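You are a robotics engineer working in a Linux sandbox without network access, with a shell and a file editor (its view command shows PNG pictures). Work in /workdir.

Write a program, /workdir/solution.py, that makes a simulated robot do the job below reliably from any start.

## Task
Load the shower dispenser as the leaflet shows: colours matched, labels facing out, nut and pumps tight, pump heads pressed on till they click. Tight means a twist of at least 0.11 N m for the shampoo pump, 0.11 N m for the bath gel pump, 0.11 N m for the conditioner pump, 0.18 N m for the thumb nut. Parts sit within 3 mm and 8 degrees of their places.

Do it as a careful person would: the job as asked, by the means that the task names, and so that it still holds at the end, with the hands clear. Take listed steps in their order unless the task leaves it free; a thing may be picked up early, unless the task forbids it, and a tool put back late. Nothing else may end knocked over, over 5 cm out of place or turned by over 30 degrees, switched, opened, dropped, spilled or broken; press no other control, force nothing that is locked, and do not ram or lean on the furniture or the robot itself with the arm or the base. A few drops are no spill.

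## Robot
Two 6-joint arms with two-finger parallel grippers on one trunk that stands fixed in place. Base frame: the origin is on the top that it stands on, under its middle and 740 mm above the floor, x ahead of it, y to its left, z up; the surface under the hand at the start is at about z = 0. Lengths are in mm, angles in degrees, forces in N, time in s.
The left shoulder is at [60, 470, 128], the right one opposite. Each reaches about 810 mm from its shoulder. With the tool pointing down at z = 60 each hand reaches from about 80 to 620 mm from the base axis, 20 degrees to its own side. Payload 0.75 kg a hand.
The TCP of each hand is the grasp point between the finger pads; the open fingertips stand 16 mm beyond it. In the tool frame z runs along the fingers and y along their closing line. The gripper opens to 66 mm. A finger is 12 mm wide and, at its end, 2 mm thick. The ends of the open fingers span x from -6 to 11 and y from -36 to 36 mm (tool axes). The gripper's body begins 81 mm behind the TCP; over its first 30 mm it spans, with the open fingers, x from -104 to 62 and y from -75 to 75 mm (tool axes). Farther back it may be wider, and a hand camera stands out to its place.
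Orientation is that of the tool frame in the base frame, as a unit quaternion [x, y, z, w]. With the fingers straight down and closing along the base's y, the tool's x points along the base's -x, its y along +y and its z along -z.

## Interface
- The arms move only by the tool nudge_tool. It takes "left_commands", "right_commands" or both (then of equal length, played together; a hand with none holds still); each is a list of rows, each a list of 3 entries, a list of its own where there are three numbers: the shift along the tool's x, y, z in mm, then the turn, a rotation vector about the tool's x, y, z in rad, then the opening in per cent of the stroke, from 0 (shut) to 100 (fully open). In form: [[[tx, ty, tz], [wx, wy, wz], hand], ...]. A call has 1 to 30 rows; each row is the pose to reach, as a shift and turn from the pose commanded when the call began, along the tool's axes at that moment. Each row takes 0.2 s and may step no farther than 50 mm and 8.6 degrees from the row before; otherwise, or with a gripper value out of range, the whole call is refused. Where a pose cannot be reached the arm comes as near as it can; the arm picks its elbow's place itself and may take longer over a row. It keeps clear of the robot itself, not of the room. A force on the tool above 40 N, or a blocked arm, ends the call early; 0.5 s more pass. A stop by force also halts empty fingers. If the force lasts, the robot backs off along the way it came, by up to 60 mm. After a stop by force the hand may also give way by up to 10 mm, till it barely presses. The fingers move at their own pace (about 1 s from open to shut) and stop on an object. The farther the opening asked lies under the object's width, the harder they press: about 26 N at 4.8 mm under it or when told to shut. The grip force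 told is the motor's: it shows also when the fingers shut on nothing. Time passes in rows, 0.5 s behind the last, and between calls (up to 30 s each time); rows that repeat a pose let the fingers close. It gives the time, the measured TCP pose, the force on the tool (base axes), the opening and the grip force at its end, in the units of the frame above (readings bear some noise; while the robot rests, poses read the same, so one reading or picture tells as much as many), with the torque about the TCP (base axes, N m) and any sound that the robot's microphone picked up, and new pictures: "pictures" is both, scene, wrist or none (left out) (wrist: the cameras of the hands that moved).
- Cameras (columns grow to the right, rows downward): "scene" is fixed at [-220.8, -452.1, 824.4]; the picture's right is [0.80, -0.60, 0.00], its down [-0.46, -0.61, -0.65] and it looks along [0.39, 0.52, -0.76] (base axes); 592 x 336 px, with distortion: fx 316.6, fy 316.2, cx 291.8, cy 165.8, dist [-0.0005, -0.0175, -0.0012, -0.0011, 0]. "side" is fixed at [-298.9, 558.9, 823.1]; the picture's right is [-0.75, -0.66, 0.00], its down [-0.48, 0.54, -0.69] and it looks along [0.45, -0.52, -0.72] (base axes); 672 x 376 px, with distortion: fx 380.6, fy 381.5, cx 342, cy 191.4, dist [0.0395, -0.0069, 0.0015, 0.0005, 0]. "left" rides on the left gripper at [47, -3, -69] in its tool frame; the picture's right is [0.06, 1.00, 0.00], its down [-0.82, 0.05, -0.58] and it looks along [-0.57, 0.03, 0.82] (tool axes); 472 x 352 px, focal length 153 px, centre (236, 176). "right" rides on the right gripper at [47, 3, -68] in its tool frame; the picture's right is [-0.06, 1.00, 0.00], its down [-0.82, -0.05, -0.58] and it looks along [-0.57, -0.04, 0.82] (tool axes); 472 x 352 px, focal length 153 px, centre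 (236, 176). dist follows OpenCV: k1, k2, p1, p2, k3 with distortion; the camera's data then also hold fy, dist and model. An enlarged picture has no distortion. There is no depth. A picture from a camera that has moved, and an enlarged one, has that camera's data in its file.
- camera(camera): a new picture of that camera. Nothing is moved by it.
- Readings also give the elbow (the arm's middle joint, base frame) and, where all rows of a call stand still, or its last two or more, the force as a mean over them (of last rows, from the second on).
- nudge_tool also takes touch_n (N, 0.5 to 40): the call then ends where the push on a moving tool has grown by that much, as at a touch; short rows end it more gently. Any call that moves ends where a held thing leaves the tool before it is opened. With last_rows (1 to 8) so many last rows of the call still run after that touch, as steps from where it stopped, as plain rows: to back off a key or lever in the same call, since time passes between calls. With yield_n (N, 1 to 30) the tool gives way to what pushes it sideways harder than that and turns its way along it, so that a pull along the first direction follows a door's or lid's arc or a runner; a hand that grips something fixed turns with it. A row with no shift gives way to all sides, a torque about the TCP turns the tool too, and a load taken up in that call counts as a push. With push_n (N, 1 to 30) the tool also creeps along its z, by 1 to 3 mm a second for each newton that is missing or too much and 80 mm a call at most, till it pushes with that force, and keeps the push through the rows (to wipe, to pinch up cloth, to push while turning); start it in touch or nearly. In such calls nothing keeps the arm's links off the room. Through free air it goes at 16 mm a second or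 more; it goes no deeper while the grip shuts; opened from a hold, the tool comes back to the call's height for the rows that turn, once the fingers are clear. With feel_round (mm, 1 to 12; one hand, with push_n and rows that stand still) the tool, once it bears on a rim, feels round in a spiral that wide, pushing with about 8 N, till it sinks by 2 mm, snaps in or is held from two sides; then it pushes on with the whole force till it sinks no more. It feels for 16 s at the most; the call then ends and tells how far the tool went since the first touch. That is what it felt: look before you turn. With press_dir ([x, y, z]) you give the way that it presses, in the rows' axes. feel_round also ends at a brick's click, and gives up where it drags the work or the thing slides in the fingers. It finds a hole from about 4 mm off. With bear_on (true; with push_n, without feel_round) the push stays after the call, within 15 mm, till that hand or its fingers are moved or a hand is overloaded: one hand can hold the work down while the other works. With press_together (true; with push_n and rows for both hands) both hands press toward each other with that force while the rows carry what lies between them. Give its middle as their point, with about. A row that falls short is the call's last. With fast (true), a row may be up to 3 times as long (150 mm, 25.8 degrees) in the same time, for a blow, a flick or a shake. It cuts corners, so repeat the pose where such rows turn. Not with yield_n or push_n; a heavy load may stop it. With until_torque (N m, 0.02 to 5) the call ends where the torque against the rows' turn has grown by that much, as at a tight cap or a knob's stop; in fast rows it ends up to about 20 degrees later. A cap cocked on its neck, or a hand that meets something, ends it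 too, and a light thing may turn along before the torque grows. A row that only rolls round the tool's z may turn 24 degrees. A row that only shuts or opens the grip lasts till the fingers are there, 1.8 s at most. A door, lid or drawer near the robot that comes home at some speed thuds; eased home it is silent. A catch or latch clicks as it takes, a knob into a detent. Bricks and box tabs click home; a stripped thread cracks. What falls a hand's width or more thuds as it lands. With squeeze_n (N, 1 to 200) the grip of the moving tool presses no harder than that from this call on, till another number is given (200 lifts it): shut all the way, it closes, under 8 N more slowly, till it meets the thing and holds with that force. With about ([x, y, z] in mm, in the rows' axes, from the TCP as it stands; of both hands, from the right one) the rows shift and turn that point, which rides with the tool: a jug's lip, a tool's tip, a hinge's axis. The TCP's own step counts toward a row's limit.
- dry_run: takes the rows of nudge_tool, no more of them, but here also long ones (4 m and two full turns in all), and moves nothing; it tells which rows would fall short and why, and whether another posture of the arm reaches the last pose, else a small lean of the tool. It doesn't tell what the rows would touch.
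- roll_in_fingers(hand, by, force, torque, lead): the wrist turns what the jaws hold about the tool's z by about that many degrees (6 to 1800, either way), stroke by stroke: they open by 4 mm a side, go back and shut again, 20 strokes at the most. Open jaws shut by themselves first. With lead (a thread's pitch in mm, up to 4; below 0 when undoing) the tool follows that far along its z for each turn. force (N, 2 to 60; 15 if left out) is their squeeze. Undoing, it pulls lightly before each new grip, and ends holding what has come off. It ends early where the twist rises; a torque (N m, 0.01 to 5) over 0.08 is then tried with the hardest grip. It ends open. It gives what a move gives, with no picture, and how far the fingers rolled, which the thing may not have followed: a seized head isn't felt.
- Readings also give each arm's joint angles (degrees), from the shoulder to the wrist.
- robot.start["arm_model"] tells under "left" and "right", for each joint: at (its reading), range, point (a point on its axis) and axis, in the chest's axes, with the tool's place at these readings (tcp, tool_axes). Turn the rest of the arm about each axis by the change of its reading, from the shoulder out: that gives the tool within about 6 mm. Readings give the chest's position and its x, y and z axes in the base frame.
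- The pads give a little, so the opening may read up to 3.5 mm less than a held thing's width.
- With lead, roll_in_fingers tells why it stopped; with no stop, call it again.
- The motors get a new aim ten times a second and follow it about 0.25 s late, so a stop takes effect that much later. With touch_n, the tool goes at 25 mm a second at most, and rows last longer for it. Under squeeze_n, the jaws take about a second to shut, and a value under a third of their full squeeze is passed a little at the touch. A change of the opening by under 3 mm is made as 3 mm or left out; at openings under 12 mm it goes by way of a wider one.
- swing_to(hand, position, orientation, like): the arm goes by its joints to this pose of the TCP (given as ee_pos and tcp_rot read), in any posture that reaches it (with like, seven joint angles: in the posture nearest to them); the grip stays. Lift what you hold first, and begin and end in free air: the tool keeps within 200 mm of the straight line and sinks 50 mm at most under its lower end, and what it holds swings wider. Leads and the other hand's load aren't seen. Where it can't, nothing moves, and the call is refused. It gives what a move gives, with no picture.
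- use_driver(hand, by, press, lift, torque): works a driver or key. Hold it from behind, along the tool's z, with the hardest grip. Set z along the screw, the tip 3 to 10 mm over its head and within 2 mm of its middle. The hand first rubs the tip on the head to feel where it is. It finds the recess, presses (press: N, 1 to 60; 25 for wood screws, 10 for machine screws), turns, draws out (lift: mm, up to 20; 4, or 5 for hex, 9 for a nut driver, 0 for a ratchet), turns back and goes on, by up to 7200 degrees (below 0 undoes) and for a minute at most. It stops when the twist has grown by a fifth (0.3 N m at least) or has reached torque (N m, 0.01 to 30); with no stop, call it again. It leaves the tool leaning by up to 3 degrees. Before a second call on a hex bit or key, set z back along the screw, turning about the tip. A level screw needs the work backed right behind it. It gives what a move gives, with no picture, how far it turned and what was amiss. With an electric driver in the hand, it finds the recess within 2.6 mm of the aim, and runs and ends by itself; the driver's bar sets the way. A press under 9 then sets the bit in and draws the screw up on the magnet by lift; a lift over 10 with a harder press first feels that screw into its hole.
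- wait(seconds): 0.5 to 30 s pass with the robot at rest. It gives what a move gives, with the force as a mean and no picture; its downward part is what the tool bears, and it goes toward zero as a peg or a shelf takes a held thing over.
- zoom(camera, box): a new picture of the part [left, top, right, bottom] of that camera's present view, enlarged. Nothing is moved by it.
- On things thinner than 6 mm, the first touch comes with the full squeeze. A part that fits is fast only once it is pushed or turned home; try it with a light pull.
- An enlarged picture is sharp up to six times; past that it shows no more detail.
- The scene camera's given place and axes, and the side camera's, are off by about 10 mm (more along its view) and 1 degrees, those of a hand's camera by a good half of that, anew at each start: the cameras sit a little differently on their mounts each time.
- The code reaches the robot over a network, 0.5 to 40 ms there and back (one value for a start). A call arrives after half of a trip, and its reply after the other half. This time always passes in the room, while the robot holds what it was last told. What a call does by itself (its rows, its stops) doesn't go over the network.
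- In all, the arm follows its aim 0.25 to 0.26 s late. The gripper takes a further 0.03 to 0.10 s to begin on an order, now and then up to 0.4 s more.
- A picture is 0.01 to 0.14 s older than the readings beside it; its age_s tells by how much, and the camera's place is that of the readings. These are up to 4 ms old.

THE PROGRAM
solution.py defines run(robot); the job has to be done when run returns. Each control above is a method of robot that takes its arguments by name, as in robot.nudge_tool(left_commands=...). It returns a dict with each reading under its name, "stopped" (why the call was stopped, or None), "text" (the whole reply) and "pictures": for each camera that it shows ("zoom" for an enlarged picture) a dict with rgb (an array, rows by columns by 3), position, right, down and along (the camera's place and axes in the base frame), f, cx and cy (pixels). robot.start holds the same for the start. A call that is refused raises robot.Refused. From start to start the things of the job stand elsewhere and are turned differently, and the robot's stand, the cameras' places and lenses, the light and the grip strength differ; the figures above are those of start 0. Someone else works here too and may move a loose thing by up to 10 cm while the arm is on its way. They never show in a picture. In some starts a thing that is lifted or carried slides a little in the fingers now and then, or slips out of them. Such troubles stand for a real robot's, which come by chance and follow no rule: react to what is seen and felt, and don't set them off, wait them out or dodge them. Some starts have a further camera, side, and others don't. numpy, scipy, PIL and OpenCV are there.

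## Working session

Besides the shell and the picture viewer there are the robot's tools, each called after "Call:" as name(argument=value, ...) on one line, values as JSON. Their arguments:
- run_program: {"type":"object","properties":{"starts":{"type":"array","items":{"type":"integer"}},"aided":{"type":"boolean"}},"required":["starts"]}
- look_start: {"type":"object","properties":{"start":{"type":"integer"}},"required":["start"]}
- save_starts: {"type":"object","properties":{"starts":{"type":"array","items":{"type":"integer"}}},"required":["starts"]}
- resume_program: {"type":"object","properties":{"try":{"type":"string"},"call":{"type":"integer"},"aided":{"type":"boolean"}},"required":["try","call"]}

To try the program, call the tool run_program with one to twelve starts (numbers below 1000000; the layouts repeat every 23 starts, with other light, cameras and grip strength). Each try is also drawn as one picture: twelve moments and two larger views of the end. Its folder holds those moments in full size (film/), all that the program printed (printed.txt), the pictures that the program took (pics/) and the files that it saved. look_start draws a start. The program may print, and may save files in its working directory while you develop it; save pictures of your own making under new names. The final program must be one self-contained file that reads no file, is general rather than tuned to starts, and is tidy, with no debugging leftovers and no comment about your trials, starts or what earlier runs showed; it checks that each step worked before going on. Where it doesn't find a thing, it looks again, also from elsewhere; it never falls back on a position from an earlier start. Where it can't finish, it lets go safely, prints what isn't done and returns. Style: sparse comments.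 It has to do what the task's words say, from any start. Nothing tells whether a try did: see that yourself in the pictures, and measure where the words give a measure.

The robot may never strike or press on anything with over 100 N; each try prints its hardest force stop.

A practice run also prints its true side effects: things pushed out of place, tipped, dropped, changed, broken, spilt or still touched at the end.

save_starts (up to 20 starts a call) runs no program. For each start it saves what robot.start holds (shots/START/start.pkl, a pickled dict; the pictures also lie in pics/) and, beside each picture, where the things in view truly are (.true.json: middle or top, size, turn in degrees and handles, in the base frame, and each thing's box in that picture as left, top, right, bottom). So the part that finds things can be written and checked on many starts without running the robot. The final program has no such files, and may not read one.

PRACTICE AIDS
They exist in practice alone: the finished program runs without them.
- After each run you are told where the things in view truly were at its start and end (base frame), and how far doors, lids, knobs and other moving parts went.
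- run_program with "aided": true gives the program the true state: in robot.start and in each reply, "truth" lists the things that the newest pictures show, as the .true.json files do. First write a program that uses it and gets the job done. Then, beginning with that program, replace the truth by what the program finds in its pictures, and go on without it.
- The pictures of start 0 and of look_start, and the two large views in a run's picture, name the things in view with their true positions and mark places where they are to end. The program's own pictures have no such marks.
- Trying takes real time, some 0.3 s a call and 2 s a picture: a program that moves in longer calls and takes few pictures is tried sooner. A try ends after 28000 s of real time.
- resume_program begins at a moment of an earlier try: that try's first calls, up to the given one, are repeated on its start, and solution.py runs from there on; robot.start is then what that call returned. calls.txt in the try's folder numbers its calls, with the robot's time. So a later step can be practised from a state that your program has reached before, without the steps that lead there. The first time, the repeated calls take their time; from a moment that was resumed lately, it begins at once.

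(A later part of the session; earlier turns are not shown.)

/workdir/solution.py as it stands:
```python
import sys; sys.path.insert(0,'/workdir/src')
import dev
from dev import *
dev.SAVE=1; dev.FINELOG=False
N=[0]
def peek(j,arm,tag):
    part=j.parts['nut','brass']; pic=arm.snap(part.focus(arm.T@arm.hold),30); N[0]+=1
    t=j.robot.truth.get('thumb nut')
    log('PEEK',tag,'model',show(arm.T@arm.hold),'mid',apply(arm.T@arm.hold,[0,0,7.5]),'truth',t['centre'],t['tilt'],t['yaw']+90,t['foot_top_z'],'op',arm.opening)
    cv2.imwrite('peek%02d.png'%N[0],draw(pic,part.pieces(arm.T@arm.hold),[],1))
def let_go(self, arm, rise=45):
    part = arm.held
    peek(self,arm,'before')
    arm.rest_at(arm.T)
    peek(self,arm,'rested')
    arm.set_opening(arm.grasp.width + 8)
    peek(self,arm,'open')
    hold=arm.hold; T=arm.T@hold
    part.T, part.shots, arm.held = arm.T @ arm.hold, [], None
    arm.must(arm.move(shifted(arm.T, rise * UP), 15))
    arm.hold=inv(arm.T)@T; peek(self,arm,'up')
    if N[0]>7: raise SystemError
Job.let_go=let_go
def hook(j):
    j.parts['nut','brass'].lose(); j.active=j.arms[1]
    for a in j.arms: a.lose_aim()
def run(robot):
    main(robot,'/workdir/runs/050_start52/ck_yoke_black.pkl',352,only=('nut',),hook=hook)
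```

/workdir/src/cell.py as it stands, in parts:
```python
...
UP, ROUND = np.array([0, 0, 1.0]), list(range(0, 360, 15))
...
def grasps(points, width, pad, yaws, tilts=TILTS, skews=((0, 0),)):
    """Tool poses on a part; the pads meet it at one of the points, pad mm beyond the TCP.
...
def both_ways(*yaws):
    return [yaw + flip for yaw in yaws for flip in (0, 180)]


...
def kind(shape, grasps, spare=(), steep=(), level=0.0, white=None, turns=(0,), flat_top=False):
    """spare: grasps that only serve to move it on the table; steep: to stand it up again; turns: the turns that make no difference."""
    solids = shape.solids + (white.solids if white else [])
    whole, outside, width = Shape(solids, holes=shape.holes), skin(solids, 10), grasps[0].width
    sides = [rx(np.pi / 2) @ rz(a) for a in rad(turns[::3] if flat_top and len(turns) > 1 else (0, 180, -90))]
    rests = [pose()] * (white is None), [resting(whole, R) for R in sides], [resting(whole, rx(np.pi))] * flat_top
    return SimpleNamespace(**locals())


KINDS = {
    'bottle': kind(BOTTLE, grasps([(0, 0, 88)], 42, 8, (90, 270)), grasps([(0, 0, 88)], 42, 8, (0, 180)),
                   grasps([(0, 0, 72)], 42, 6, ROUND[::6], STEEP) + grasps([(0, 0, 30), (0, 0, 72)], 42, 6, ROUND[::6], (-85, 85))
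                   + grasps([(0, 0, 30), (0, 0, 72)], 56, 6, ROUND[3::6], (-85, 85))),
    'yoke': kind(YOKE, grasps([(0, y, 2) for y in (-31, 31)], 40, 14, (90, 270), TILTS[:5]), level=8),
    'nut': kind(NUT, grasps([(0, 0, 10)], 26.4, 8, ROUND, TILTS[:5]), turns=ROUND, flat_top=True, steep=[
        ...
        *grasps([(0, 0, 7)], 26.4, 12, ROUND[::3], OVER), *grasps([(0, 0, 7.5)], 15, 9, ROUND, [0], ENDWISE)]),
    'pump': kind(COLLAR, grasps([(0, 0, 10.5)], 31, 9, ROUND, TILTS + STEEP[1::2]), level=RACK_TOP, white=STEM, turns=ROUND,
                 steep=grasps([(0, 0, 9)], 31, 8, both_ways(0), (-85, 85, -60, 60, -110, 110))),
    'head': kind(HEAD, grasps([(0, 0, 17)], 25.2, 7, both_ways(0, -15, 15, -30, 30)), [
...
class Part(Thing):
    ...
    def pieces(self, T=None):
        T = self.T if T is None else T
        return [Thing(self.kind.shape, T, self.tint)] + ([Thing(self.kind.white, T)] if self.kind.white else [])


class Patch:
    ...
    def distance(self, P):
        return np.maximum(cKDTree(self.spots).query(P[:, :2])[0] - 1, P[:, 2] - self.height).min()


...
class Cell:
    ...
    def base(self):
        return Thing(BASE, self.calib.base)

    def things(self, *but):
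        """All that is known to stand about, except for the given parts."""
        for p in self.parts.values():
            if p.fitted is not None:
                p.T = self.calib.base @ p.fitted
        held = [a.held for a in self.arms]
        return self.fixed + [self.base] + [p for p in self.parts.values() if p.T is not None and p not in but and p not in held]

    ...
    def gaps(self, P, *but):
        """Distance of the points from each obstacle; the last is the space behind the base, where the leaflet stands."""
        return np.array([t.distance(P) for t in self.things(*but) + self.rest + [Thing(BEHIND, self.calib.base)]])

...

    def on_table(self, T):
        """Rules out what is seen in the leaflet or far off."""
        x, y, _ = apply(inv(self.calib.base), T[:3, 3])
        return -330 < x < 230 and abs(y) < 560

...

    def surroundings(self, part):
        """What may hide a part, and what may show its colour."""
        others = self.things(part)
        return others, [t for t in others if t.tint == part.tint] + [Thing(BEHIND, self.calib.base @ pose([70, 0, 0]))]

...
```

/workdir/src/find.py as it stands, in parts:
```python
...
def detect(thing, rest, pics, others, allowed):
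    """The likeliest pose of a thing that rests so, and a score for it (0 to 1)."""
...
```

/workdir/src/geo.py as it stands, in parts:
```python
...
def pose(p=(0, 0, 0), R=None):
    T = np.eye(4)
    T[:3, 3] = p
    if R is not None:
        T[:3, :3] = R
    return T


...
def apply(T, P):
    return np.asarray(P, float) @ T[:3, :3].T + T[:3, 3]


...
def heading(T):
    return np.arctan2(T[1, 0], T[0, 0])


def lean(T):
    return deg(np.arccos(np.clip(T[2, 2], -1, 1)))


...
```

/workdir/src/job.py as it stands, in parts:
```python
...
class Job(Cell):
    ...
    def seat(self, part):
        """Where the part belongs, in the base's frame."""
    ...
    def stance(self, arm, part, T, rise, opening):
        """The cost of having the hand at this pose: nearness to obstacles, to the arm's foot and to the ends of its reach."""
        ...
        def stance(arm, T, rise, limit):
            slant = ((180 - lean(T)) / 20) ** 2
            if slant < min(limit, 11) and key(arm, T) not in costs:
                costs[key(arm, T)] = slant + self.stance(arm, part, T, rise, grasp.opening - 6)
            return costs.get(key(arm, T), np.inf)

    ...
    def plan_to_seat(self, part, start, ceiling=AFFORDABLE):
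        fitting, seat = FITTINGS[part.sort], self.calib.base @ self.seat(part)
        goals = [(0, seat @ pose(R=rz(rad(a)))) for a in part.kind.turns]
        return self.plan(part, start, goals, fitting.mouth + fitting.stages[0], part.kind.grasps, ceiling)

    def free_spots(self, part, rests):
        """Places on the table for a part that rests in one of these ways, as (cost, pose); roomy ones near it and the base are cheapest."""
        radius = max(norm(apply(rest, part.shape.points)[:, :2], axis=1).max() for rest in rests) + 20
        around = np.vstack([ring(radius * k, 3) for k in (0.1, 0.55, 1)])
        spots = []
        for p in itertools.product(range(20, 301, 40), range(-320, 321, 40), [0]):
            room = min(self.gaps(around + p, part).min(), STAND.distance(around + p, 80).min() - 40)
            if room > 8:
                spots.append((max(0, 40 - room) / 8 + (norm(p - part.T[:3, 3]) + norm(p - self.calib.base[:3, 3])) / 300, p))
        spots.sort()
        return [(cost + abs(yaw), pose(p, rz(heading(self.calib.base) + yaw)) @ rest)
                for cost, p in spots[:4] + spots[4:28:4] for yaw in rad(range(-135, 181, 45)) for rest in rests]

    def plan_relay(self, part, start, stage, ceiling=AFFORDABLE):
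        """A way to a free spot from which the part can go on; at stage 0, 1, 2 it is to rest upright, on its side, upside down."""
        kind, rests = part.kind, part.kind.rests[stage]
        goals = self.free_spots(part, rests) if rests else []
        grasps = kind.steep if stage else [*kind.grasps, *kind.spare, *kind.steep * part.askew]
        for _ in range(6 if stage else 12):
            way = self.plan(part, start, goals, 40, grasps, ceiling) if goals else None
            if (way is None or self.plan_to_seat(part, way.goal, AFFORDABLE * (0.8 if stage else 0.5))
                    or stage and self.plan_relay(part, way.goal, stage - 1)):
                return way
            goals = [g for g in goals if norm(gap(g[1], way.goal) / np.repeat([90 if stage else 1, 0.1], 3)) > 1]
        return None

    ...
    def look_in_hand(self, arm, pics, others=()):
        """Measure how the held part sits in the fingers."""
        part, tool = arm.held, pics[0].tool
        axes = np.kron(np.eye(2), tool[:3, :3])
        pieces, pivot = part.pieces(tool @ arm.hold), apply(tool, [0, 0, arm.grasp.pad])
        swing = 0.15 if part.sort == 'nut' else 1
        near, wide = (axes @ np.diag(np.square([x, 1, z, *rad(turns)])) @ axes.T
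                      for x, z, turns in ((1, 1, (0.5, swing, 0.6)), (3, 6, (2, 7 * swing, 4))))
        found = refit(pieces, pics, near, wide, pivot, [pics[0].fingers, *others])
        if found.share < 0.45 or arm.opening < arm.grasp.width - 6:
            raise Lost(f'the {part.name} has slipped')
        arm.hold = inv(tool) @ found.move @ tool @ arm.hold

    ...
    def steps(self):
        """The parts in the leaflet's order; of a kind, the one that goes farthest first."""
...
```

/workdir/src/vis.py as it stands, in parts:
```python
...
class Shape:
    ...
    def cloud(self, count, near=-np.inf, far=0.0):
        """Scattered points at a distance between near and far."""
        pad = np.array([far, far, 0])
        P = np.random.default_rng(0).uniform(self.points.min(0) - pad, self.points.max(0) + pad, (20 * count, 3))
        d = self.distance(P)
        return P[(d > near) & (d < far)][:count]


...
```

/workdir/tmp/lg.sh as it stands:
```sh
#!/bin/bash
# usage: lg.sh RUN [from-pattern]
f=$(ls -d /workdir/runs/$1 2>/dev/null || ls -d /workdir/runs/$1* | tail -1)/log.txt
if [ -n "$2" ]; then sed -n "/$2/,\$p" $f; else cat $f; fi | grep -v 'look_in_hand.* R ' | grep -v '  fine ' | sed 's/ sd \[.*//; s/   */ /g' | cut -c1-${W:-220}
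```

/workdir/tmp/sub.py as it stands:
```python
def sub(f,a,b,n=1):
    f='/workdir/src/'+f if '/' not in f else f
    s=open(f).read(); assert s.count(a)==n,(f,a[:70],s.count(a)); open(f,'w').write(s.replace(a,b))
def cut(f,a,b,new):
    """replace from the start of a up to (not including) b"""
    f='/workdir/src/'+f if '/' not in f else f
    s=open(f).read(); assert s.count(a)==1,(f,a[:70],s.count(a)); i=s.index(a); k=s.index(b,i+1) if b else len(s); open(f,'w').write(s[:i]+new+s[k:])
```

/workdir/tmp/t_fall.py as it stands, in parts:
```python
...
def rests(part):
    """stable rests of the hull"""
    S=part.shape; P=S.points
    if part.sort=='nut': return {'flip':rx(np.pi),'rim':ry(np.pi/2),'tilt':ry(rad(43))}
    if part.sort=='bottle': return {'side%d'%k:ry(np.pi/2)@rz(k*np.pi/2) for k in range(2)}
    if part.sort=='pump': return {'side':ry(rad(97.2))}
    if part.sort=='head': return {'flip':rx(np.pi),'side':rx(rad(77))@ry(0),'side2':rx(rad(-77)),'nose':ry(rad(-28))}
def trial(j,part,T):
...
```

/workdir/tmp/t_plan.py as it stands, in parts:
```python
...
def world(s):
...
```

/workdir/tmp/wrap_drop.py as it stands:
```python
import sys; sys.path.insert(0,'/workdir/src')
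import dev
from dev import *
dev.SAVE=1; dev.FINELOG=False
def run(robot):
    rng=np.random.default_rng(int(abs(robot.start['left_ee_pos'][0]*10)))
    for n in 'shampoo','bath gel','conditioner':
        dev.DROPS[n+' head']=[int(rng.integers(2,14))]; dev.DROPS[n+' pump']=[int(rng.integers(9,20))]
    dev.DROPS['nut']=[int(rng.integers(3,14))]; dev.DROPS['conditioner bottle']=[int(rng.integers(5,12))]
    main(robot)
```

View /workdir/tmp/a.png

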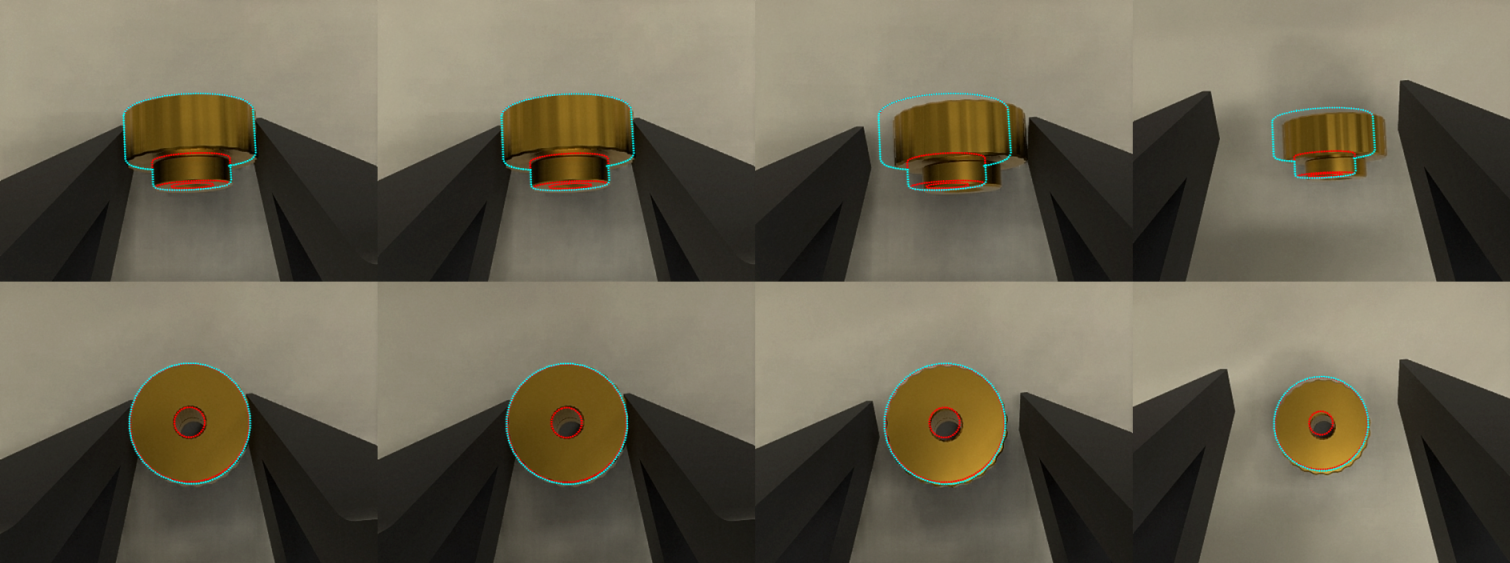

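```bash
cd /workdir; grep -l "left the tool" runs/0{36,42,47,48,50}_*/log.txt; grep -h "recover" runs/0{47,48,50}_*/log.txt /dev/null -H | cut -c1-170; ls runs | grep -E '^04[2-9]|^05' | tr '\n' ' '
```

```text
runs/036_start1/log.txt
runs/042_start10/log.txt
runs/042_start3/log.txt
runs/047_start24/log.txt
runs/047_start28/log.txt
runs/047_start33/log.txt
runs/047_start34/log.txt
runs/048_start37/log.txt
runs/048_start39/log.txt
runs/050_start52/log.txt
runs/047_start23/log.txt: 424 289.0   > recover nut the nut is not to be seen on the dispenser
runs/047_start24/log.txt: 517 412.6   > recover nut the right arm was stopped: stopped in row 1 (right hand): the held thing left the tool; th
runs/047_start28/log.txt: 514 411.5   > recover nut the left arm was stopped: stopped in row 1 (left hand): the held thing left the tool; the 
runs/047_start28/log.txt: 570 455.0   > recover nut the left arm was stopped: stopped in row 1 (left hand): the held thing left the tool; the 
runs/047_start28/log.txt: 618 490.4   > recover nut the left arm was stopped: stopped in row 1 (left hand): the held thing left the tool; the 
runs/047_start28/log.txt: 677 534.1   > recover nut the left arm was stopped: stopped in row 1 (left hand): the held thing left the tool; the 
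runs/047_start28/log.txt: 721 566.5   > recover nut the left arm was stopped: stopped in row 1 (left hand): the held thing left the tool; the 
runs/047_start30/log.txt:1216 976.2   > recover conditioner head the conditioner head is not where it was
runs/047_start32/log.txt:1105 882.2   > recover bath gel head the bath gel head is not where it was
runs/047_start33/log.txt: 488 403.4   > recover nut the left arm was stopped: stopped in row 1 (left hand): the held thing left the tool; the 
runs/047_start33/log.txt: 550 450.6   > recover nut the left arm was stopped: stopped in row 1 (left hand): the held thing left the tool; the 
runs/047_start33/log.txt: 604 496.1   > recover nut the left arm was stopped: stopped in row 1 (left hand): the held thing left the tool; the 
runs/047_start33/log.txt: 656 539.0   > recover nut the left arm was stopped: stopped in row 1 (left hand): the held thing left the tool; the 
runs/047_start33/log.txt: 704 579.6   > recover nut the left arm was stopped: stopped in row 1 (left hand): the held thing left the tool; the 
runs/047_start34/log.txt: 577 456.1   > recover nut the right arm was stopped: stopped in row 1 (right hand): the held thing left the tool; th
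runs/047_start34/log.txt: 674 531.8   > recover nut the right arm was stopped: stopped in row 1 (right hand): the held thing left the tool; th
runs/048_start30/log.txt:1072 888.5   > recover shampoo head the shampoo head is not where it was
runs/048_start30/log.txt:1164 973.5   > recover bath gel head the bath gel head is not where it was
runs/048_start35/log.txt:1073 881.9   > recover shampoo head the shampoo head is not where it was
runs/048_start37/log.txt: 350 255.0   > recover yoke the left arm was stopped: stopped in row 3 (left hand): the held thing left the tool; the 
runs/048_start40/log.txt:1111 915.3   > recover shampoo head the shampoo head is not where it was
runs/048_start43/log.txt:1077 903.0   > recover shampoo head the shampoo head is not where it was
runs/048_start45/log.txt: 286 210.3   > recover yoke the yoke is not where it was
runs/048_start45/log.txt: 314 227.2   > recover yoke the yoke is not where it was
runs/048_start45/log.txt: 340 243.4   > recover yoke the yoke is not where it was
runs/048_start45/log.txt: 369 259.7   > recover yoke the yoke is not where it was
runs/048_start45/log.txt: 398 275.9   > recover yoke the yoke is not where it was
runs/048_start45/log.txt: 428 292.0   > recover yoke the yoke is not where it was
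runs/048_start45/log.txt: 457 308.3   > recover yoke the yoke is not where it was
runs/048_start45/log.txt: 488 324.7   > recover yoke the yoke is not where it was
runs/048_start45/log.txt: 518 341.1   > recover yoke the yoke is not where it was
runs/050_start49/log.txt: 697 579.5   > recover bath gel pump the bath gel pump is not where it was
runs/050_start51/log.txt:1152 946.8   > recover bath gel head the bath gel head is not where it was
runs/050_start52/log.txt: 349 256.7   > recover nut the right arm was stopped: stopped in row 5 (right hand): the held thing left the tool; th
runs/050_start52/log.txt: 438 327.8   > recover nut the nut is not to be seen on the dispenser
runs/050_start52/log.txt: 524 393.5   > recover nut the nut is not to be seen on the dispenser
runs/050_start52/log.txt: 606 455.2   > recover nut the nut is not on its seat
runs/050_start52/log.txt: 629 473.4   > recover nut the fingers missed the nut
runs/050_start52/log.txt: 673 511.8   > recover nut the fingers missed the nut
runs/050_start52/log.txt: 729 553.2   > recover nut the place for the nut is not to be made out
runs/050_start52/log.txt: 733 557.7   > recover nut the left arm was stopped: stopped in row 2 (left hand): the held thing left the tool; the 
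runs/050_start52/log.txt: 786 603.4   > recover nut the fingers missed the nut
runs/050_start52/log.txt:1068 833.2   > recover shampoo pump the shampoo pump is not tight
runs/050_start52/log.txt:1237 962.2   > recover shampoo pump the shampoo pump is not tight
runs/050_start52/log.txt:1393 1083.5   > recover shampoo pump the shampoo pump is not tight
runs/050_start52/log.txt:1641 1297.9   > recover bath gel pump the bath gel pump is not tight
runs/050_start52/log.txt:2214 1775.0   > recover shampoo pump the shampoo pump is not tight
runs/050_start52/log.txt:2405 1924.2   > recover shampoo pump the shampoo pump is not tight
runs/050_start52/log.txt:2578 2057.0   > recover shampoo pump the shampoo pump is not tight
runs/050_start52/log.txt:2734 2177.7   > recover shampoo pump the shampoo pump is not tight
runs/050_start52/log.txt:2901 2306.8   > recover shampoo pump the shampoo pump is not tight
runs/050_start52/log.txt:3093 2455.3   > recover shampoo pump the shampoo pump is not tight
runs/050_start53/log.txt:1174 951.0   > recover conditioner head the conditioner head is not where it was
runs/050_start54/log.txt: 278 206.1   > recover yoke the yoke is not where it was
runs/050_start68/log.txt:1042 898.0   > recover shampoo head the shampoo head is not where it was
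042_start1 042_start10 042_start3 042_start4 042_start5 042_start7 043_start4 044_start10 044_start4 045_start10 045_start4 046_start4 047_start23 047_start24 047_start25 047_start26 047_start27 047_start28 047_start29 047_start30 047_start31 047_start32 047_start33 047_start34 048_start30 048_start35 048_start36 048_start37 048_start38 048_start39 048_start40 048_start41 048_start42 048_start43 048_start44 048_start45 049_start45 050_start46 050_start47 050_start48 050_start49 050_start50 050_start51 050_start52 050_start53 050_start54 050_start55 050_start56 050_start68 051_start52 052_start52 053_start100 053_start101 053_start102 053_start103 053_start104 053_start105 053_start106 053_start107 053_start108 053_start109 053_start110 053_start111 054_start52 
```

```bash
cd /workdir; W=200 tmp/lg.sh 050_start49 | awk '$1>=685 && $1<=760' | grep -v 'fit#' | grep -v settle | cut -c1-200 | head -40; grep -h "left the tool" runs/048_start39/log.txt runs/048_start37/log.txt runs/042_start{10,3}/log.txt runs/036_start1/log.txt| cut -c1-200; cat tmp/t_fall.py
```

```text
 688 570.0 < go right T([140.3 8.5 243.2] y-180 l150) q[ 92. 25. 56. -30. 98. 88.]
 690 570.0 note measure 0.93 [0.98 0.61 0.45] [-0.2 0.4 0. ] tq 0.12 tw 0.00 F [0.2, 9.1, -0.1] [160.0, 11.0, 85.0] [16.0, 154.0] -62.0 0
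 690 570.0 == done shampoo pump
 690 570.0 == checkpoint pump_green call 690
 690 570.0 > do bath gel pump
 690 570.0 > load bath gel pump
 690 570.0 > bring bath gel pump
 690 570.0 > inspect bath gel pump
 693 575.7 < go right T([ 290. -450. 320.] y180 l180) q[ 5. -22. 94. -0. 108. 5.]
 696 579.5 < go left T([245.6 78.9 260.9] y115 l180) q[ 65. 16. 63. 0. 102. -0.]
 697 579.5 > recover bath gel pump the bath gel pump is not where it was
 698 580.4 < set_opening 65.7 -> 65.7 0N
 699 581.5 > load bath gel pump
 699 581.5 > bring bath gel pump
 702 583.0 < go left T([245.7 79. 266.2] y115 l180) q[ 65. 16. 61. -0. 103. 0.]
 706 585.7 < go left T([302.2 178.2 249.4] y78 l165) q[ 44. -2. 90. 13. 84. -59.]
 710 589.4 < go left T([133.7 96.9 249.4] y153 l165) q[ 85. -2. 89. -13. 85. 59.]
 711 589.4 patches #1 bath gel pump [[227.0, -209.0, 140.0]] truth {'c': [220.0, -258.0, 79.0], 'tilt': 0, 'yaw': 0.0, 'z': [10.0, 148.0]}
 714 595.7 < go left T([290. 450. 320.] y180 l180) q[ 5. -22. 94. 0. 108. 5.]
 717 598.8 < go right T([ 324.5 -248.8 248.6] y-115 l165) q[ 36. -11. 100. 7. 78. -29.]
 721 601.3 < go right T([ 155.4 -142.1 248.6] y-130 l165) q[ 78. -13. 101. -7. 78. 28.]
 725 603.5 < go right T([ 258.5 -166.5 267.6] y-123 l180) q[56. 1. 81. -0. 98. -1.]
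 726 603.5 > make_out bath gel pump [ 226.86 -208.57 140.02] (.., .., ..)
 726 603.5 patches #2 bath gel pump [[221.0, -244.0, 126.0]] truth {'c': [220.0, -258.0, 79.0], 'tilt': 0, 'yaw': 0.0, 'z': [10.0, 148.0]}
 726 603.5 note make_out 0.38 169.19 [ 221.8 -255.57 132.16] 96.52 tq 0.04 tw 0.01 F [-4.4, -7.5, -6.3] [220.0, -258.0, 79.0] [10.0, 148.0] 0.0 0
 726 603.5 note make_out 0.9 0.19 [ 221.6 -257.64 113.61] 11.3 tq 0.04 tw 0.01 F [-4.4, -7.5, -6.3] [220.0, -258.0, 79.0] [10.0, 148.0] 0.0 0
 726 603.5 note make_out 0.49 33.71 [ 223.95 -263.04 110.43] 23.96 tq 0.04 tw 0.01 F [-4.4, -7.5, -6.3] [220.0, -258.0, 79.0] [10.0, 148.0] 0.0 0
 726 603.5 note make_out 0.38 150.83 [ 214.87 -255.47 131.21] 98.56 tq 0.04 tw 0.01 F [-4.4, -7.5, -6.3] [220.0, -258.0, 79.0] [10.0, 148.0] 0.0 0
 726 603.5 note make_out 0.54 15.53 [ 221.81 -257.71 120.14] 20.91 tq 0.04 tw 0.01 F [-4.4, -7.5, -6.3] [220.0, -258.0, 79.0] [10.0, 148.0] 0.0 0
 726 603.5 note make_out 0.35 139.38 [ 218.03 -262.98 122.77] 93.7 tq 0.04 tw 0.01 F [-4.4, -7.5, -6.3] [220.0, -258.0, 79.0] [10.0, 148.0] 0.0 0
 726 603.5 < make_out True
 726 603.5 < make_out T([ 221.6 -257.6 113.6] y2 l0) mid [ 222. -258. 80.] truth {'c': [220.0, -258.0, 79.0], 'tilt': 0, 'yaw': 0.0, 'z': [10.0, 148.0]}
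 726 603.5 > inspect bath gel pump
 729 610.0 < go right T([ 256.6 -218.3 266.9] y-127 l180) q[52. -8. 91. 0. 96. -1.]
 733 610.0 < plan_to_seat {9.0, right, {T([ 1.7 1.7 19.5] y-135 l180), 31, 9, T([0. 0. 0.] y0 l0)}, T([163.2 -48.9 118.4] y29 l0)}
 733 610.0 > take right bath gel pump {T([ 1.7 1.7 19.5] y-135 l180), 31, 9, T([0. 0. 0.] y0 l0)}
 736 614.2 < go right T([ 222.9 -255.6 172.2] y-131 l180) q[ 53. -16. 118. 0. 78. 3.]
 744 618.9 < set_opening 0.0 -> 29.4 33N
 749 623.9 < go right T([163.3 -48.7 273.5] y-106 l180) q[ 76. 17. 59. 0. 104. 2.]
 749 623.9 > line_up right (108, 24, 3) [0. 0. 0.]
 581 472.3             ! nudge_tool stopped in row 1 (right hand): the held thing left the tool; the commanded pose is now the []
 350 255.0           ! nudge_tool stopped in row 3 (left hand): the held thing left the tool; the commanded pose is now the  []
 350 255.0   > recover yoke the left arm was stopped: stopped in row 3 (left hand): the held thing left the tool; the 
 342 243.7         ! nudge_tool stopped in row 9 (left hand): the held thing left the tool; the commanded pose is now the  ['heard: thud']
 342 243.7   > recover nut the left arm was stopped: stopped in row 9 (left hand): the held thing left the tool; the 
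1302 1063.2           ! nudge_tool stopped in row 7 (right hand): the held thing left the tool; the commanded pose is now the []
1302 1063.2   > recover conditioner pump the right arm was stopped: stopped in row 7 (right hand): the held thing left the tool; th
 572 528.6             ! nudge_tool stopped in row 1 (right hand): the held thing left the tool; the commanded pose is now the []
 572 528.6   > recover shampoo pump the right arm was stopped: stopped in row 1 (right hand): the held thing left the tool; th
import sys; sys.path[:0]=['/workdir/tmp']
from t_plan import *
def rests(part):
    """stable rests of the hull"""
    S=part.shape; P=S.points
    if part.sort=='nut': return {'flip':rx(np.pi),'rim':ry(np.pi/2),'tilt':ry(rad(43))}
    if part.sort=='bottle': return {'side%d'%k:ry(np.pi/2)@rz(k*np.pi/2) for k in range(2)}
    if part.sort=='pump': return {'side':ry(rad(97.2))}
    if part.sort=='head': return {'flip':rx(np.pi),'side':rx(rad(77))@ry(0),'side2':rx(rad(-77)),'nose':ry(rad(-28))}
def trial(j,part,T):
    part.T,part.tried=T,[]; out=[]
    def take(a,p,g): out.append('%s%.0f'%(a.name[0],180-lean(p.T@g.T)))
    def sd(a,T): part.T=T
    j.take,j.set_down,j.locate,part.lose=take,sd,lambda p:None,lambda:None
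    for _ in range(5):
        way=j.plan_to_seat(part,part.T)
        if way or not j.relay(part): break
    way=way or j.plan_to_seat(part,part.T,3*AFFORDABLE)
    return way and way.cost,out
if __name__=='__main__':
    sort,n=sys.argv[1],int(sys.argv[2]); rng=np.random.default_rng(int(sys.argv[4]) if sys.argv[4:] else 0); tally={}
    for k in range(n):
        s=int(rng.integers(23)); j=world(s); order=j.steps(); part=[p for p in order if p.sort==sort][rng.integers(3 if sort not in('nut','yoke') else 1)]
        if part.T is None: continue
        for p in order[:order.index(part)]: p.fitted=j.seat(p)
        home=part.T[:3,3].copy(); rs=rests(part); name=list(rs)[k%len(rs)] if not sys.argv[3:] or sys.argv[3]=='-' else sys.argv[3]
        for _ in range(200):
            R=rz(rng.uniform(0,7))@rs[name]; u=rng.uniform(); p=home*u+(1-u)*j.calib.base[:3,3]+rng.normal(size=3)*50; p[2]=0
            T=pose(p-R@part.shape.points.mean(0),R); T[2,3]-=apply(T,part.shape.points)[:,2].min()
            if j.gaps(apply(T,part.kind.outside),part)[:-1].min()>1 and p[0]>-60: break
        t0=time.time(); c,out=trial(j,part,T); tally.setdefault(name,[]).append(c is not None)
        print(s,name,p[:2].round(),'room %.0f'%j.gaps(apply(T,part.kind.outside),part)[:-1].min(),out,c and round(c),'%.0fs'%(time.time()-t0),flush=True)
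    print({k:(sum(v),len(v)) for k,v in tally.items()})
```

```bash
cd /workdir; grep "spot" runs/050_start49/log.txt | cut -c1-140; for d in runs/04[78]_* runs/050_*; do echo -n "$d "; grep "< spot.*pump" $d/log.txt | head -3 | sed 's/.*T(\[//; s/\].*//; s/.*pump None/None/' | tr '\n' '|'; echo; done
```

```text
  93  80.9   < spot shampoo bottle T([157.4 175.2  -0.6] y159 l0)
  93  80.9   < spot bath gel bottle T([231.9 123.6  -1.3] y-10 l0)
  93  80.9   < spot conditioner bottle T([169.8 254.2   1.6] y-156 l0)
  93  80.9   < spot shampoo pump T([ 220.5 -382.   112.9] y-30 l0)
  93  80.9   < spot bath gel pump T([228.4 116.8 109. ] y62 l0)
  93  80.9   < spot conditioner pump T([ 220.2 -320.   114.5] y25 l0)
  93  80.9   < spot yoke T([ 35.6 252.    8.2] y5 l0)
  93  80.9   < spot shampoo head T([  86.9 -323.     2.2] y-4 l0)
  93  80.9   < spot bath gel head T([ 160.1 -316.7    2.8] y-5 l0)
  93  80.9   < spot conditioner head T([ 161.1 -263.     3.1] y-2 l0)
  93  80.9   < spot nut T([  71.2 -157.5    0.2] y-103 l0)
runs/047_start23  224.9 -280.6  113.7| 225.1 -157.1  114.6| 225.1 -218.7  115.8|
runs/047_start24  217.9 -383.1  112. | 217.7 -258.5  113.6| 217.5 -321.4  114.2|
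runs/047_start25  218.5 -378.9  112.7| 217.3 -254.1  113.4| 217.5 -316.6  114.3|
runs/047_start26  220.3 -382.   112.7| 221.1 -256.8  113.7| 220.9 -319.6  113.7|
runs/047_start27  215.3 -382.6  112.9| 215.6 -258.3  114.4| 215.2 -320.4  114.4|
runs/047_start28  217.6 -282.2  113.2| 218.9 -158.4  114.7| 218.1 -220.1  115.3|
runs/047_start29  220.4 -279.9  112.5| 218.5 -157.   113.2| 219.8 -218.4  114.4|
runs/047_start30  228.7 -380.2  113.4| 227.  -255.9  113. | 227.4 -318.6  114.3|
runs/047_start31  224.9 -383.   113.6| 224.3 -258.3  113.6| 224.2 -321.1  114.4|
runs/047_start32  218.2 -331.9  113.7| 218.2 -207.8  114.1| 217.6 -269.8  114.5|
runs/047_start33  80.3 283.6 116.1| 80.2 160.2 113.8| 80.2 222.3 115.5|
runs/047_start34  227.2 -380.6  112.3| 224.8 -255.8  114.1| 225.5 -318.3  113.6|
runs/048_start30  229.2 -380.7  112.9| 227.1 -256.2  113.2| 227.9 -319.   113.8|
runs/048_start35  214.3 -384.3  112. | 214.4 -259.1  113.4| 214.3 -321.8  113. |
runs/048_start36  219.3 -386.5  112.6| 219.2 -261.2  112.5| 219.4 -324.   112.9|
runs/048_start37  218.  -383.1  114.1| 219.2 -258.9  115.1| 218.6 -321.2  115.7|
runs/048_start38  219.8 -382.9  114. | 220.2 -258.5  113.8| 219.9 -321.4  114.4|
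runs/048_start39  216.1 -385.1  112.8| 215.5 -260.2  113.3| 215.8 -323.   113.9|
runs/048_start40  216.4 -381.9  113.3| 216.3 -257.3  113.5| 216.1 -320.1  114. |
runs/048_start41  223.7 -380.7  112.2| 222.2 -255.9  114.3| 222.7 -318.7  114.9|
runs/048_start42  216.5 -382.2  112.4| 215.9 -257.3  112.5| 216.  -320.3  113.7|
runs/048_start43  221.4 -384.6  112.5| 221.7 -260.2  113.7| 221.2 -322.5  114.3|
runs/048_start44  220.7 -279.7  114.5| 220.7 -157.2  113.2| 220.2 -218.5  114.6|
runs/048_start45  214.3 -330.   111.6| 212.6 -206.5  112.7| 213.1 -267.8  113.7|
runs/050_start46  224.1 -279.9  113.3| 224.2 -156.9  114.9| 224.  -218.4  115.1|
runs/050_start47  217.7 -382.3  112.4| 217.3 -257.8  112.7| 217.5 -320.   113.5|
runs/050_start48  218.7 -378.   112.3| 217.2 -253.4  112.6| 217.5 -315.8  113.8|
runs/050_start49  220.5 -382.   112.9|228.4 116.8 109. | 220.2 -320.   114.5|
runs/050_start50  216.1 -382.6  114. | 216.6 -258.3  114.9| 215.9 -320.7  115.7|
runs/050_start51  216.3 -280.9  112.2| 217.  -157.2  114.9| 216.8 -219.4  114.9|
runs/050_start52  220.6 -279.   113.2| 218.5 -155.7  113.6| 220.1 -216.8  114.9|
runs/050_start53  228.3 -380.6  113.6| 226.8 -256.3  113.4| 227.2 -319.   113.7|
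runs/050_start54  224.2 -383.3  113.1| 223.3 -258.8  113.4| 223.4 -321.4  113.4|
runs/050_start55  217.7 -332.6  113.1| 217.4 -208.4  113.2| 217.2 -270.3  114.4|
runs/050_start56  80.  283.4 114.2| 79.8 159.6 113.6| 80.  222.6 114.9|
runs/050_start68  215.  -330.4  113.5| 214.2 -206.5  113.4| 214.2 -268.2  114.3|
```

```bash
cd /workdir; cat > tmp/e24.py <<'E'
import sys; sys.path.insert(0,'/workdir/tmp')
from sub import *
cut('cell.py','    def on_table(self, T):','    def surroundings','''    def may_stand(self, part, T):
        """Rules out what is seen in the leaflet, far off or on another thing."""
        x, y, _ = apply(inv(self.calib.base), T[:3, 3])
        return -330 < x < 230 and abs(y) < 560 and self.gaps(apply(T, part.shape.cloud(70)), part)[:-1].min() > -9

    def spot(self, part, pics):
        """Find a part that stands as usual."""
        T, score = detect(part.pieces()[0], pose([0, 0, part.kind.level]), pics, self.things(part), functools.partial(self.may_stand, part))
        part.T, part.shots = T if score > 0.18 else None, list(pics)
        return part.T is not None

''')
sub('dev.py','on_table','may_stand')
sub('job.py',"swing = 0.15 if part.sort == 'nut' else 1","swing = 0.15 if part.sort == 'nut' and lean(arm.grasp.T) > 150 else 1")
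E
python tmp/e24.py; grep -n on_table src/*.py tmp/t_*.py; python - <<'E'
import sys; sys.path.insert(0,'/workdir/src')
from job import *
for k in KINDS: print(k,len(KINDS[k].whole.cloud(70)))
E
cat tmp/t_plan.py | cut -c1-250 | head -30; time python tmp/t_fall.py pump 30
```

```text
bottle 70
yoke 70
nut 70
pump 70
head 70
import sys,json,glob,pickle,time; sys.path[:0]=['src','.','tmp']
from job import *
NAMES={v:k for k,v in COLOURS.items()}
def world(s):
    T={}
    for f in glob.glob(f'/workdir/shots/{s}/**/*.true.json',recursive=True):
        for t in json.load(open(f))['things']: T[t['name']]=t
    j=Job(SimpleNamespace(start=pickle.load(open(f'/workdir/shots/{s}/start.pkl','rb'))))
    pp=T['conditioner pump']; yaw=rad(pp['yaw']+90)
    j.calib.x[24:]=*(np.array(pp['centre'])+rz(yaw)@[-60,270,0])[:2],yaw
    j.pocket=dict(green=60,orange=0,pink=-60); j.truth={}
    for (sort,tint),p in j.parts.items():
        n={'bottle':f'square {COLOURS.get(tint)} bottle','pump':f'{COLOURS.get(tint)} pump','head':f'{COLOURS.get(tint)} pump head','yoke':'locking yoke','nut':'thumb nut'}[sort]
        if n not in T: print(s,'missing',n); continue
        t=T[n]; R=rz(rad(t['yaw']+90)); c=np.array(t['centre'])
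        p.T=pose(c-R@{'bottle':[0,0,63],'pump':[0,0,-33.3],'head':[-10.6,0,10.5],'yoke':[22,0,2.5],'nut':[0,0,7.5]}[sort],R)
    j.fixed.append(Thing(RACK,pose([*pp['centre'][:2],0],rz(yaw)),'wood'))
    for a in j.arms:
        def send(aims,grip=None,a=a,**k):
            a.aim=np.array(aims[-1]); a.motors=a.aim+a.sag(a.aim)
            if grip is not None: a.grip=grip; a.opening=grip*.66
            return True
        a.send=send; a.confirm_aim=lambda:None; a.rehearse=lambda p:''; a.reaches=lambda T:SHUNNED.distance(apply(T,hand_points(41))).min()>3; a.snap=lambda *x:None; a.lost=False
        a.follow(a.arc(pose([290, 450 * a.side, 320], down(0))))
    return j
if __name__=='__main__':
  for s in map(int,sys.argv[1:]) if sys.argv[1:] else range(23):
    j=world(s); out=[]; t0=time.time()
    try:
      for a in j.arms:
19 side [ 169. -265.] room 10 [] 29 0s
15 side [ 291. -423.] room 7 [] 29 0s
16 side [ 130. -200.] room 14 [] None 0s
4 side [ 300. -372.] room 26 [] 25 0s
1 side [ 123. -205.] room 15 [] 20 0s
4 side [ 209. -203.] room 3 [] 27 0s
20 side [ 288. -251.] room 21 [] None 0s
0 side [ 259. -169.] room 4 [] 76 1s
13 side [ 233. -172.] room 5 [] None 0s
15 side [ 272. -194.] room 4 [] 25 0s
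5 side [247.  34.] room 4 [] 26 0s
15 side [  83. -148.] room 13 [] None 0s
19 side [ 307. -154.] room 30 [] 21 0s
0 side [119. -87.] room 10 [] 86 0s
11 side [ 260. -156.] room 13 [] 24 0s
6 side [ 127. -136.] room 10 [] 23 0s
6 side [ 186. -110.] room 2 ['l12'] 19 1s
9 side [ 166. -212.] room 7 [] None 0s
14 side [ 323. -316.] room 30 [] None 0s
15 side [ 301. -226.] room 30 [] 27 0s
14 side [ 299. -326.] room 30 [] 32 0s
0 side [ 135. -109.] room 18 [] 20 0s
7 side [ 181. -430.] room 7 [] None 0s
4 side [ 278. -225.] room 7 [] None 0s
2 side [ 214. -186.] room 5 [] 28 0s
3 side [ 201. -196.] room 7 [] 26 0s
21 side [276.  36.] room 25 [] 80 0s
13 side [ 279. -368.] room 8 [] None 0s
6 side [ 160. -123.] room 3 ['r13'] 20 1s
3 side [  91. -153.] room 15 [] 21 0s
{'side': (21, 30)}
real	0m9.584s
user	0m9.726s
sys	0m0.052s
```

```bash
cd /workdir; cat > tmp/t_fall2.py <<'E'
import sys; sys.path[:0]=['/workdir/tmp']
from t_fall import *
import t_fall
sort,n=sys.argv[1],int(sys.argv[2]); rng=np.random.default_rng(0)
for k in range(n):
    s=int(rng.integers(23)); j=world(s); order=j.steps(); part=[p for p in order if p.sort==sort][rng.integers(3 if sort not in('nut','yoke') else 1)]
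    if part.T is None: continue
    for p in order[:order.index(part)]: p.fitted=j.seat(p)
    home=part.T[:3,3].copy(); rs=rests(part); name=list(rs)[k%len(rs)]
    for _ in range(200):
        R=rz(rng.uniform(0,7))@rs[name]; u=rng.uniform(); p=home*u+(1-u)*j.calib.base[:3,3]+rng.normal(size=3)*50; p[2]=0
        T=pose(p-R@part.shape.points.mean(0),R); T[2,3]-=apply(T,part.shape.points)[:,2].min()
        if j.gaps(apply(T,part.kind.outside),part)[:-1].min()>1 and p[0]>-60: break
    c,out=trial(j,part,T)
    if c is None or c>30:
        part.T=T
        pick=sorted((j.stance(a,part,T@g.T,40,g.opening-6)+((180-lean(T@g.T))/20)**2+g.cost,a.name,round(180-lean(T@g.T))) for g in part.kind.steep for a in j.arms)[:2]
        print(s,T[:2,3].round(),'axis %.0f'%deg(np.arctan2(T[1,2],T[0,2])),'rack',j.fixed[-1].T[:2,3],c and round(c),[(round(a) if a<1e9 else a,b,d) for a,b,d in pick],len(j.free_spots(part,part.kind.rests[1])))
E
python tmp/t_fall2.py pump 30
```

```text
16 [ 132. -201.] axis -45 rack [ 220. -320.] None [(34, 'right', 12), (79, 'right', 13)] 144
20 [ 287. -253.] axis -109 rack [ 220. -320.] None [(129, 'right', 13), (145, 'right', 13)] 144
0 [ 259. -167.] axis 73 rack [ 220. -220.] 76 [(138, 'right', 37), (138, 'left', 37)] 24
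13 [ 232. -174.] axis -128 rack [ 220. -320.] None [(96, 'right', 12), (109, 'right', 13)] 144
15 [  84. -147.] axis 37 rack [ 220. -320.] None [(3, 'right', 13), (5, 'right', 13)] 144
0 [120. -88.] axis -22 rack [ 220. -220.] 86 [(112, 'right', 37), (196, 'right', 12)] 24
9 [ 167. -213.] axis -60 rack [ 220. -270.] None [(133, 'right', 13), (201, 'right', 12)] 96
14 [ 322. -318.] axis -125 rack [ 220. -320.] None [(5, 'right', 13), (7, 'right', 13)] 144
14 [ 299. -324.] axis 92 rack [ 220. -320.] 32 [(160, 'right', 12), (160, 'right', 13)] 144
7 [ 181. -432.] axis -89 rack [ 220. -320.] None [(np.float64(inf), 'left', 12), (np.float64(inf), 'left', 12)] 144
4 [ 277. -225.] axis 172 rack [ 220. -320.] None [(4, 'right', 13), (8, 'right', 13)] 144
21 [275.  35.] axis -114 rack [ 220. -220.] 80 [(89, 'right', 12), (91, 'left', 12)] 24
13 [ 278. -366.] axis 130 rack [ 220. -320.] None [(118, 'right', 13), (127, 'right', 13)] 144
```

```bash
cd /workdir; cat > tmp/t_fall3.py <<'E'
import sys; sys.path[:0]=['/workdir/tmp']
from t_fall import *
for s in (0,4,9,10,14,15):
    j=world(s); order=j.steps()
    for part in [p for p in order if p.sort=='pump']:
        for p in order[:order.index(part)]: p.fitted=j.seat(p)
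        t0=time.time(); goals=j.free_spots(part,part.kind.rests[1]); W=[j.plan_to_seat(part,g,90) for c,g in goals[::3]]
        c=np.array([w.cost if w else 99 for w in W]); w=W[c.argmin()]
        print(s,part.name,len(goals),np.sort(c)[[0,1,3,len(c)//4,len(c)//2]].round(),w and (w.arm.name,round(180-lean(w.ends[0])),round(180-lean(w.ends[1]))),goals[3*c.argmin()][1][:2,3].round(),'%.1fs'%(time.time()-t0))
E
python tmp/t_fall3.py; python - <<'E'
import sys; sys.path.insert(0,'/workdir/src')
from job import *
for T in KINDS['pump'].rests[1]: print(T.round(1))
E
```

```text
0 shampoo pump 24 [19. 19. 19. 19. 20.] ('left', 30, 60) [ 20. 233.] 1.9s
0 bath gel pump 24 [19. 19. 19. 19. 20.] ('left', 30, 60) [ 20. 233.] 1.9s
0 conditioner pump 24 [19. 19. 19. 19. 20.] ('left', 40, 50) [ 44. 224.] 1.8s
4 shampoo pump 144 [17. 17. 17. 18. 19.] ('right', 40, 50) [180. 207.] 11.5s
4 bath gel pump 144 [17. 17. 17. 19. 20.] ('right', 40, 50) [180. 207.] 11.4s
4 conditioner pump 144 [17. 17. 17. 19. 20.] ('right', 40, 50) [180. 207.] 9.6s
9 shampoo pump 96 [18. 18. 18. 19. 19.] ('right', 30, 60) [140. 207.] 7.5s
9 bath gel pump 96 [17. 18. 18. 19. 19.] ('right', 30, 60) [140. 207.] 7.1s
9 conditioner pump 96 [17. 17. 18. 19. 20.] ('right', 30, 60) [140. 207.] 6.7s
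10 shampoo pump 216 [18. 18. 18. 19. 19.] ('left', 40, 50) [ 300. -127.] 14.4s
10 bath gel pump 216 [17. 17. 18. 18. 19.] ('left', 40, 50) [ 260. -207.] 15.6s
10 conditioner pump 216 [17. 17. 17. 18. 19.] ('left', 40, 50) [ 260. -207.] 16.6s
14 shampoo pump 144 [17. 17. 17. 18. 19.] ('right', 40, 50) [180. 207.] 11.2s
14 bath gel pump 144 [17. 17. 17. 19. 20.] ('right', 40, 50) [180. 207.] 11.1s
14 conditioner pump 144 [17. 17. 17. 19. 20.] ('right', 40, 50) [180. 207.] 9.3s
15 shampoo pump 144 [17. 17. 17. 18. 19.] ('right', 40, 50) [180. 207.] 11.5s
15 bath gel pump 144 [17. 17. 17. 19. 20.] ('right', 40, 50) [180. 207.] 11.1s
15 conditioner pump 144 [17. 17. 17. 19. 20.] ('right', 40, 50) [180. 207.] 9.3s
[[  1.    0.    0.    0. ]
 [  0.    0.   -1.  -33.3]
 [  0.    1.    0.   15.7]
 [  0.    0.    0.    1. ]]
[[ -1.   -0.    0.    0. ]
 [  0.   -0.   -1.  -33.3]
 [  0.   -1.    0.   15.7]
 [  0.    0.    0.    1. ]]
[[  0.    1.    0.    0. ]
 [ -0.    0.   -1.  -33.3]
 [ -1.    0.    0.   15.7]
 [  0.    0.    0.    1. ]]
```

```bash
cd /workdir; cat > tmp/t_dbg.py <<'E'
import sys; sys.path[:0]=['/workdir/tmp']
from t_fall import *
j=world(15); order=j.steps(); part=[p for p in order if p.sort=='pump'][0]
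for p in order[:order.index(part)]: p.fitted=j.seat(p)
part.T=pose([84,-147,15.7],rz(rad(37))@ry(rad(97.2)))
_p=j.plan
def plan(part,start,goals,*a):
    w=_p(part,start,goals,*a); print(len(goals),start[:3,3].round(),w and (round(w.cost),w.goal[:3,3].round(),w.goal[:3,2].round(1))); return w
j.plan=plan
print(j.plan_relay(part,part.T,1))
for c,g in j.free_spots(part,part.kind.rests[1])[2::24]: print(round(c,1),g[:3,3].round())
E
python tmp/t_dbg.py
```

```text
144 [  84. -147.   16.] None
None
4.7 [156. 224.  16.]
5.5 [ 36. 224.  16.]
5.5 [116. 224.  16.]
5.6 [ 76. 224.  16.]
5.8 [156. 264.  16.]
7.8 [156. 184.  16.]
```

```bash
cd /workdir; cp -r src tmp/src_bak_0200; cat > tmp/e25.py <<'E'
import sys; sys.path.insert(0,'/workdir/tmp')
from sub import *
cut('job.py','    def free_spots(self','    def plan_relay','''    def free_spots(self, part, rests):
        """Places on the table for a part that rests in one of these ways, as (cost, pose); roomy ones near it and the base are cheapest."""
        P = np.vstack([apply(rest, part.kind.outside) for rest in rests])
        print_ = np.unique((P * [1, 1, 0] / 8).round() * 8 + 3 * UP, axis=0)
        spots = []
        for *p, yaw in itertools.product(range(20, 301, 40), range(-320, 321, 40), [0], rad(range(-135, 181, 45))):
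            T = pose(p, rz(heading(self.calib.base) + yaw))
            room = min(self.gaps(apply(T, print_), part).min(), STAND.distance(apply(T, print_), 80).min() - 40)
            if room > 16:
                spots.append((max(0, 50 - room) / 8 + abs(yaw) + (norm(p - part.T[:3, 3]) + norm(p - self.calib.base[:3, 3])) / 300, T))
        spots.sort(key=lambda spot: spot[0])
        return [(cost, T @ rest) for cost, T in spots[:30] + spots[30::1 + len(spots) // 60] for rest in rests]

'''.replace('print_','sole'))
sub('cell.py',"steep=grasps([(0, 0, 9)], 31, 8, both_ways(0), (-85, 85, -60, 60, -110, 110))),","""steep=[
        *grasps([(0, 0, 9)], 31, 11, both_ways(0, -15, 15, -28, 28), (-85, 85, -60, 60, -110, 110)),
        *grasps([(0, 0, -45), (0, 0, -80)], 5, 13.5, both_ways(0, -15, 15), (-85, 85, -60, 60, -110, 110))]),""")
sub('cell.py',"white=STEM, turns=ROUND,\n                 steep","white=STEM, turns=ROUND, steep")
sub('cell.py',"for a in rad(turns[::3] if flat_top and len(turns) > 1 else (0, 180, -90))]","for a in rad([-90] if white else turns[::3] if len(turns) > 1 else (0, 180, -90))]")
E
python tmp/e25.py; time python tmp/t_fall.py pump 40
```

```text
19 side [ 169. -265.] room 10 [] 29 0s
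15 side [ 291. -423.] room 7 [] 29 0s
16 side [ 130. -200.] room 14 ['r19'] 18 1s
4 side [ 300. -372.] room 26 [] 25 0s
1 side [ 123. -205.] room 15 [] 20 0s
4 side [ 209. -203.] room 3 [] 27 0s
20 side [ 288. -251.] room 21 ['r19'] 20 2s
0 side [ 259. -169.] room 4 ['r30'] 19 3s
13 side [ 233. -172.] room 5 ['r19'] 21 1s
15 side [ 272. -194.] room 4 [] 25 0s
5 side [247.  34.] room 4 [] 26 0s
15 side [  83. -148.] room 13 ['r13'] 19 2s
19 side [ 307. -154.] room 30 [] 21 0s
0 side [119. -87.] room 10 ['l12'] 20 2s
11 side [ 260. -156.] room 13 [] 24 0s
6 side [ 127. -136.] room 10 [] 23 0s
6 side [ 186. -110.] room 2 ['r19'] 19 2s
9 side [ 166. -212.] room 7 ['r12'] 19 3s
14 side [ 323. -316.] room 30 ['r12'] 22 1s
15 side [ 301. -226.] room 30 [] 27 0s
14 side [ 299. -326.] room 30 ['r19'] 22 2s
0 side [ 135. -109.] room 18 [] 20 0s
7 side [ 181. -430.] room 7 [] None 3s
4 side [ 278. -225.] room 7 ['r19'] 20 2s
2 side [ 214. -186.] room 5 [] 28 0s
3 side [ 201. -196.] room 7 [] 26 0s
21 side [276.  36.] room 25 ['l12'] 20 2s
13 side [ 279. -368.] room 8 ['r12'] 19 2s
6 side [ 160. -123.] room 3 ['r12'] 19 2s
3 side [  91. -153.] room 15 [] 21 0s
21 side [283.  25.] room 30 [] 22 0s
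10 side [ -1. 225.] room 2 [] 27 0s
21 side [208. -88.] room 6 ['r19'] 20 2s
7 side [ 134. -184.] room 3 ['r19'] 20 2s
10 side [147. 170.] room 8 [] 28 0s
21 side [89. 81.] room 20 ['l19'] 20 2s
8 side [ 176. -311.] room 1 ['r30'] 20 2s
3 side [  73. -122.] room 20 ['l12'] 20 2s
5 side [268.  17.] room 16 ['l12'] 20 2s
21 side [ 159. -244.] room 17 [] 23 0s
{'side': (39, 40)}
real	0m43.177s
user	0m43.270s
sys	0m0.068s
```

```bash
cd /workdir; (python tmp/t_plan.py 2 14 22; python tmp/t_fall.py nut 30 | tail -1) & (python tmp/t_fall.py head 40 | tail -1; python tmp/t_fall.py bottle 30 | grep -E "None|\{"); wait
```

```text
2 Pb:l19/3 Ob:l0/4 Gb:l0/0 By:l0/4 Bn:r0/8 Gp:r10/11 Op:r0/9 Pp:r0/9 Gh:r0/1 [skew[0. 0.] l27 w47] relay[  60. -240.] Oh:r0/1 Ph:r10/2 14s
14 [skew[0. 0.] l10 w42] relay[140. 120.] Pb:r10/2 Ob:l0/4 Gb:l0/0 By:l0/4 Bn:r0/9 Gp:r10/11 Op:r0/9 Pp:r0/9 Gh:r10/2 [skew[0. 0.] l27 w47] relay[  60. -240.] Oh:r0/1 Ph:r0/1 14s
22 Pb:l0/1 Ob:l0/4 Gb:l0/0 By:l0/4 Bn:r0/17 Gp:r19/14 Op:r0/10 Pp:r0/9 Gh:r10/1 [skew[0. 0.] l27 w47] relay[ 100. -280.] Oh:r0/2 Ph:r0/1 14s
{'flip': (9, 10), 'side': (10, 10), 'side2': (10, 10), 'nose': (10, 10)}
{'flip': (10, 10), 'rim': (10, 10), 'tilt': (9, 10)}
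5 side1 [150. 290.] room 4 [] None 4s
{'side0': (15, 15), 'side1': (14, 15)}
```

```bash
cd /workdir; cp tmp/wrap_drop.py solution.py
```

```text
(no output)
```

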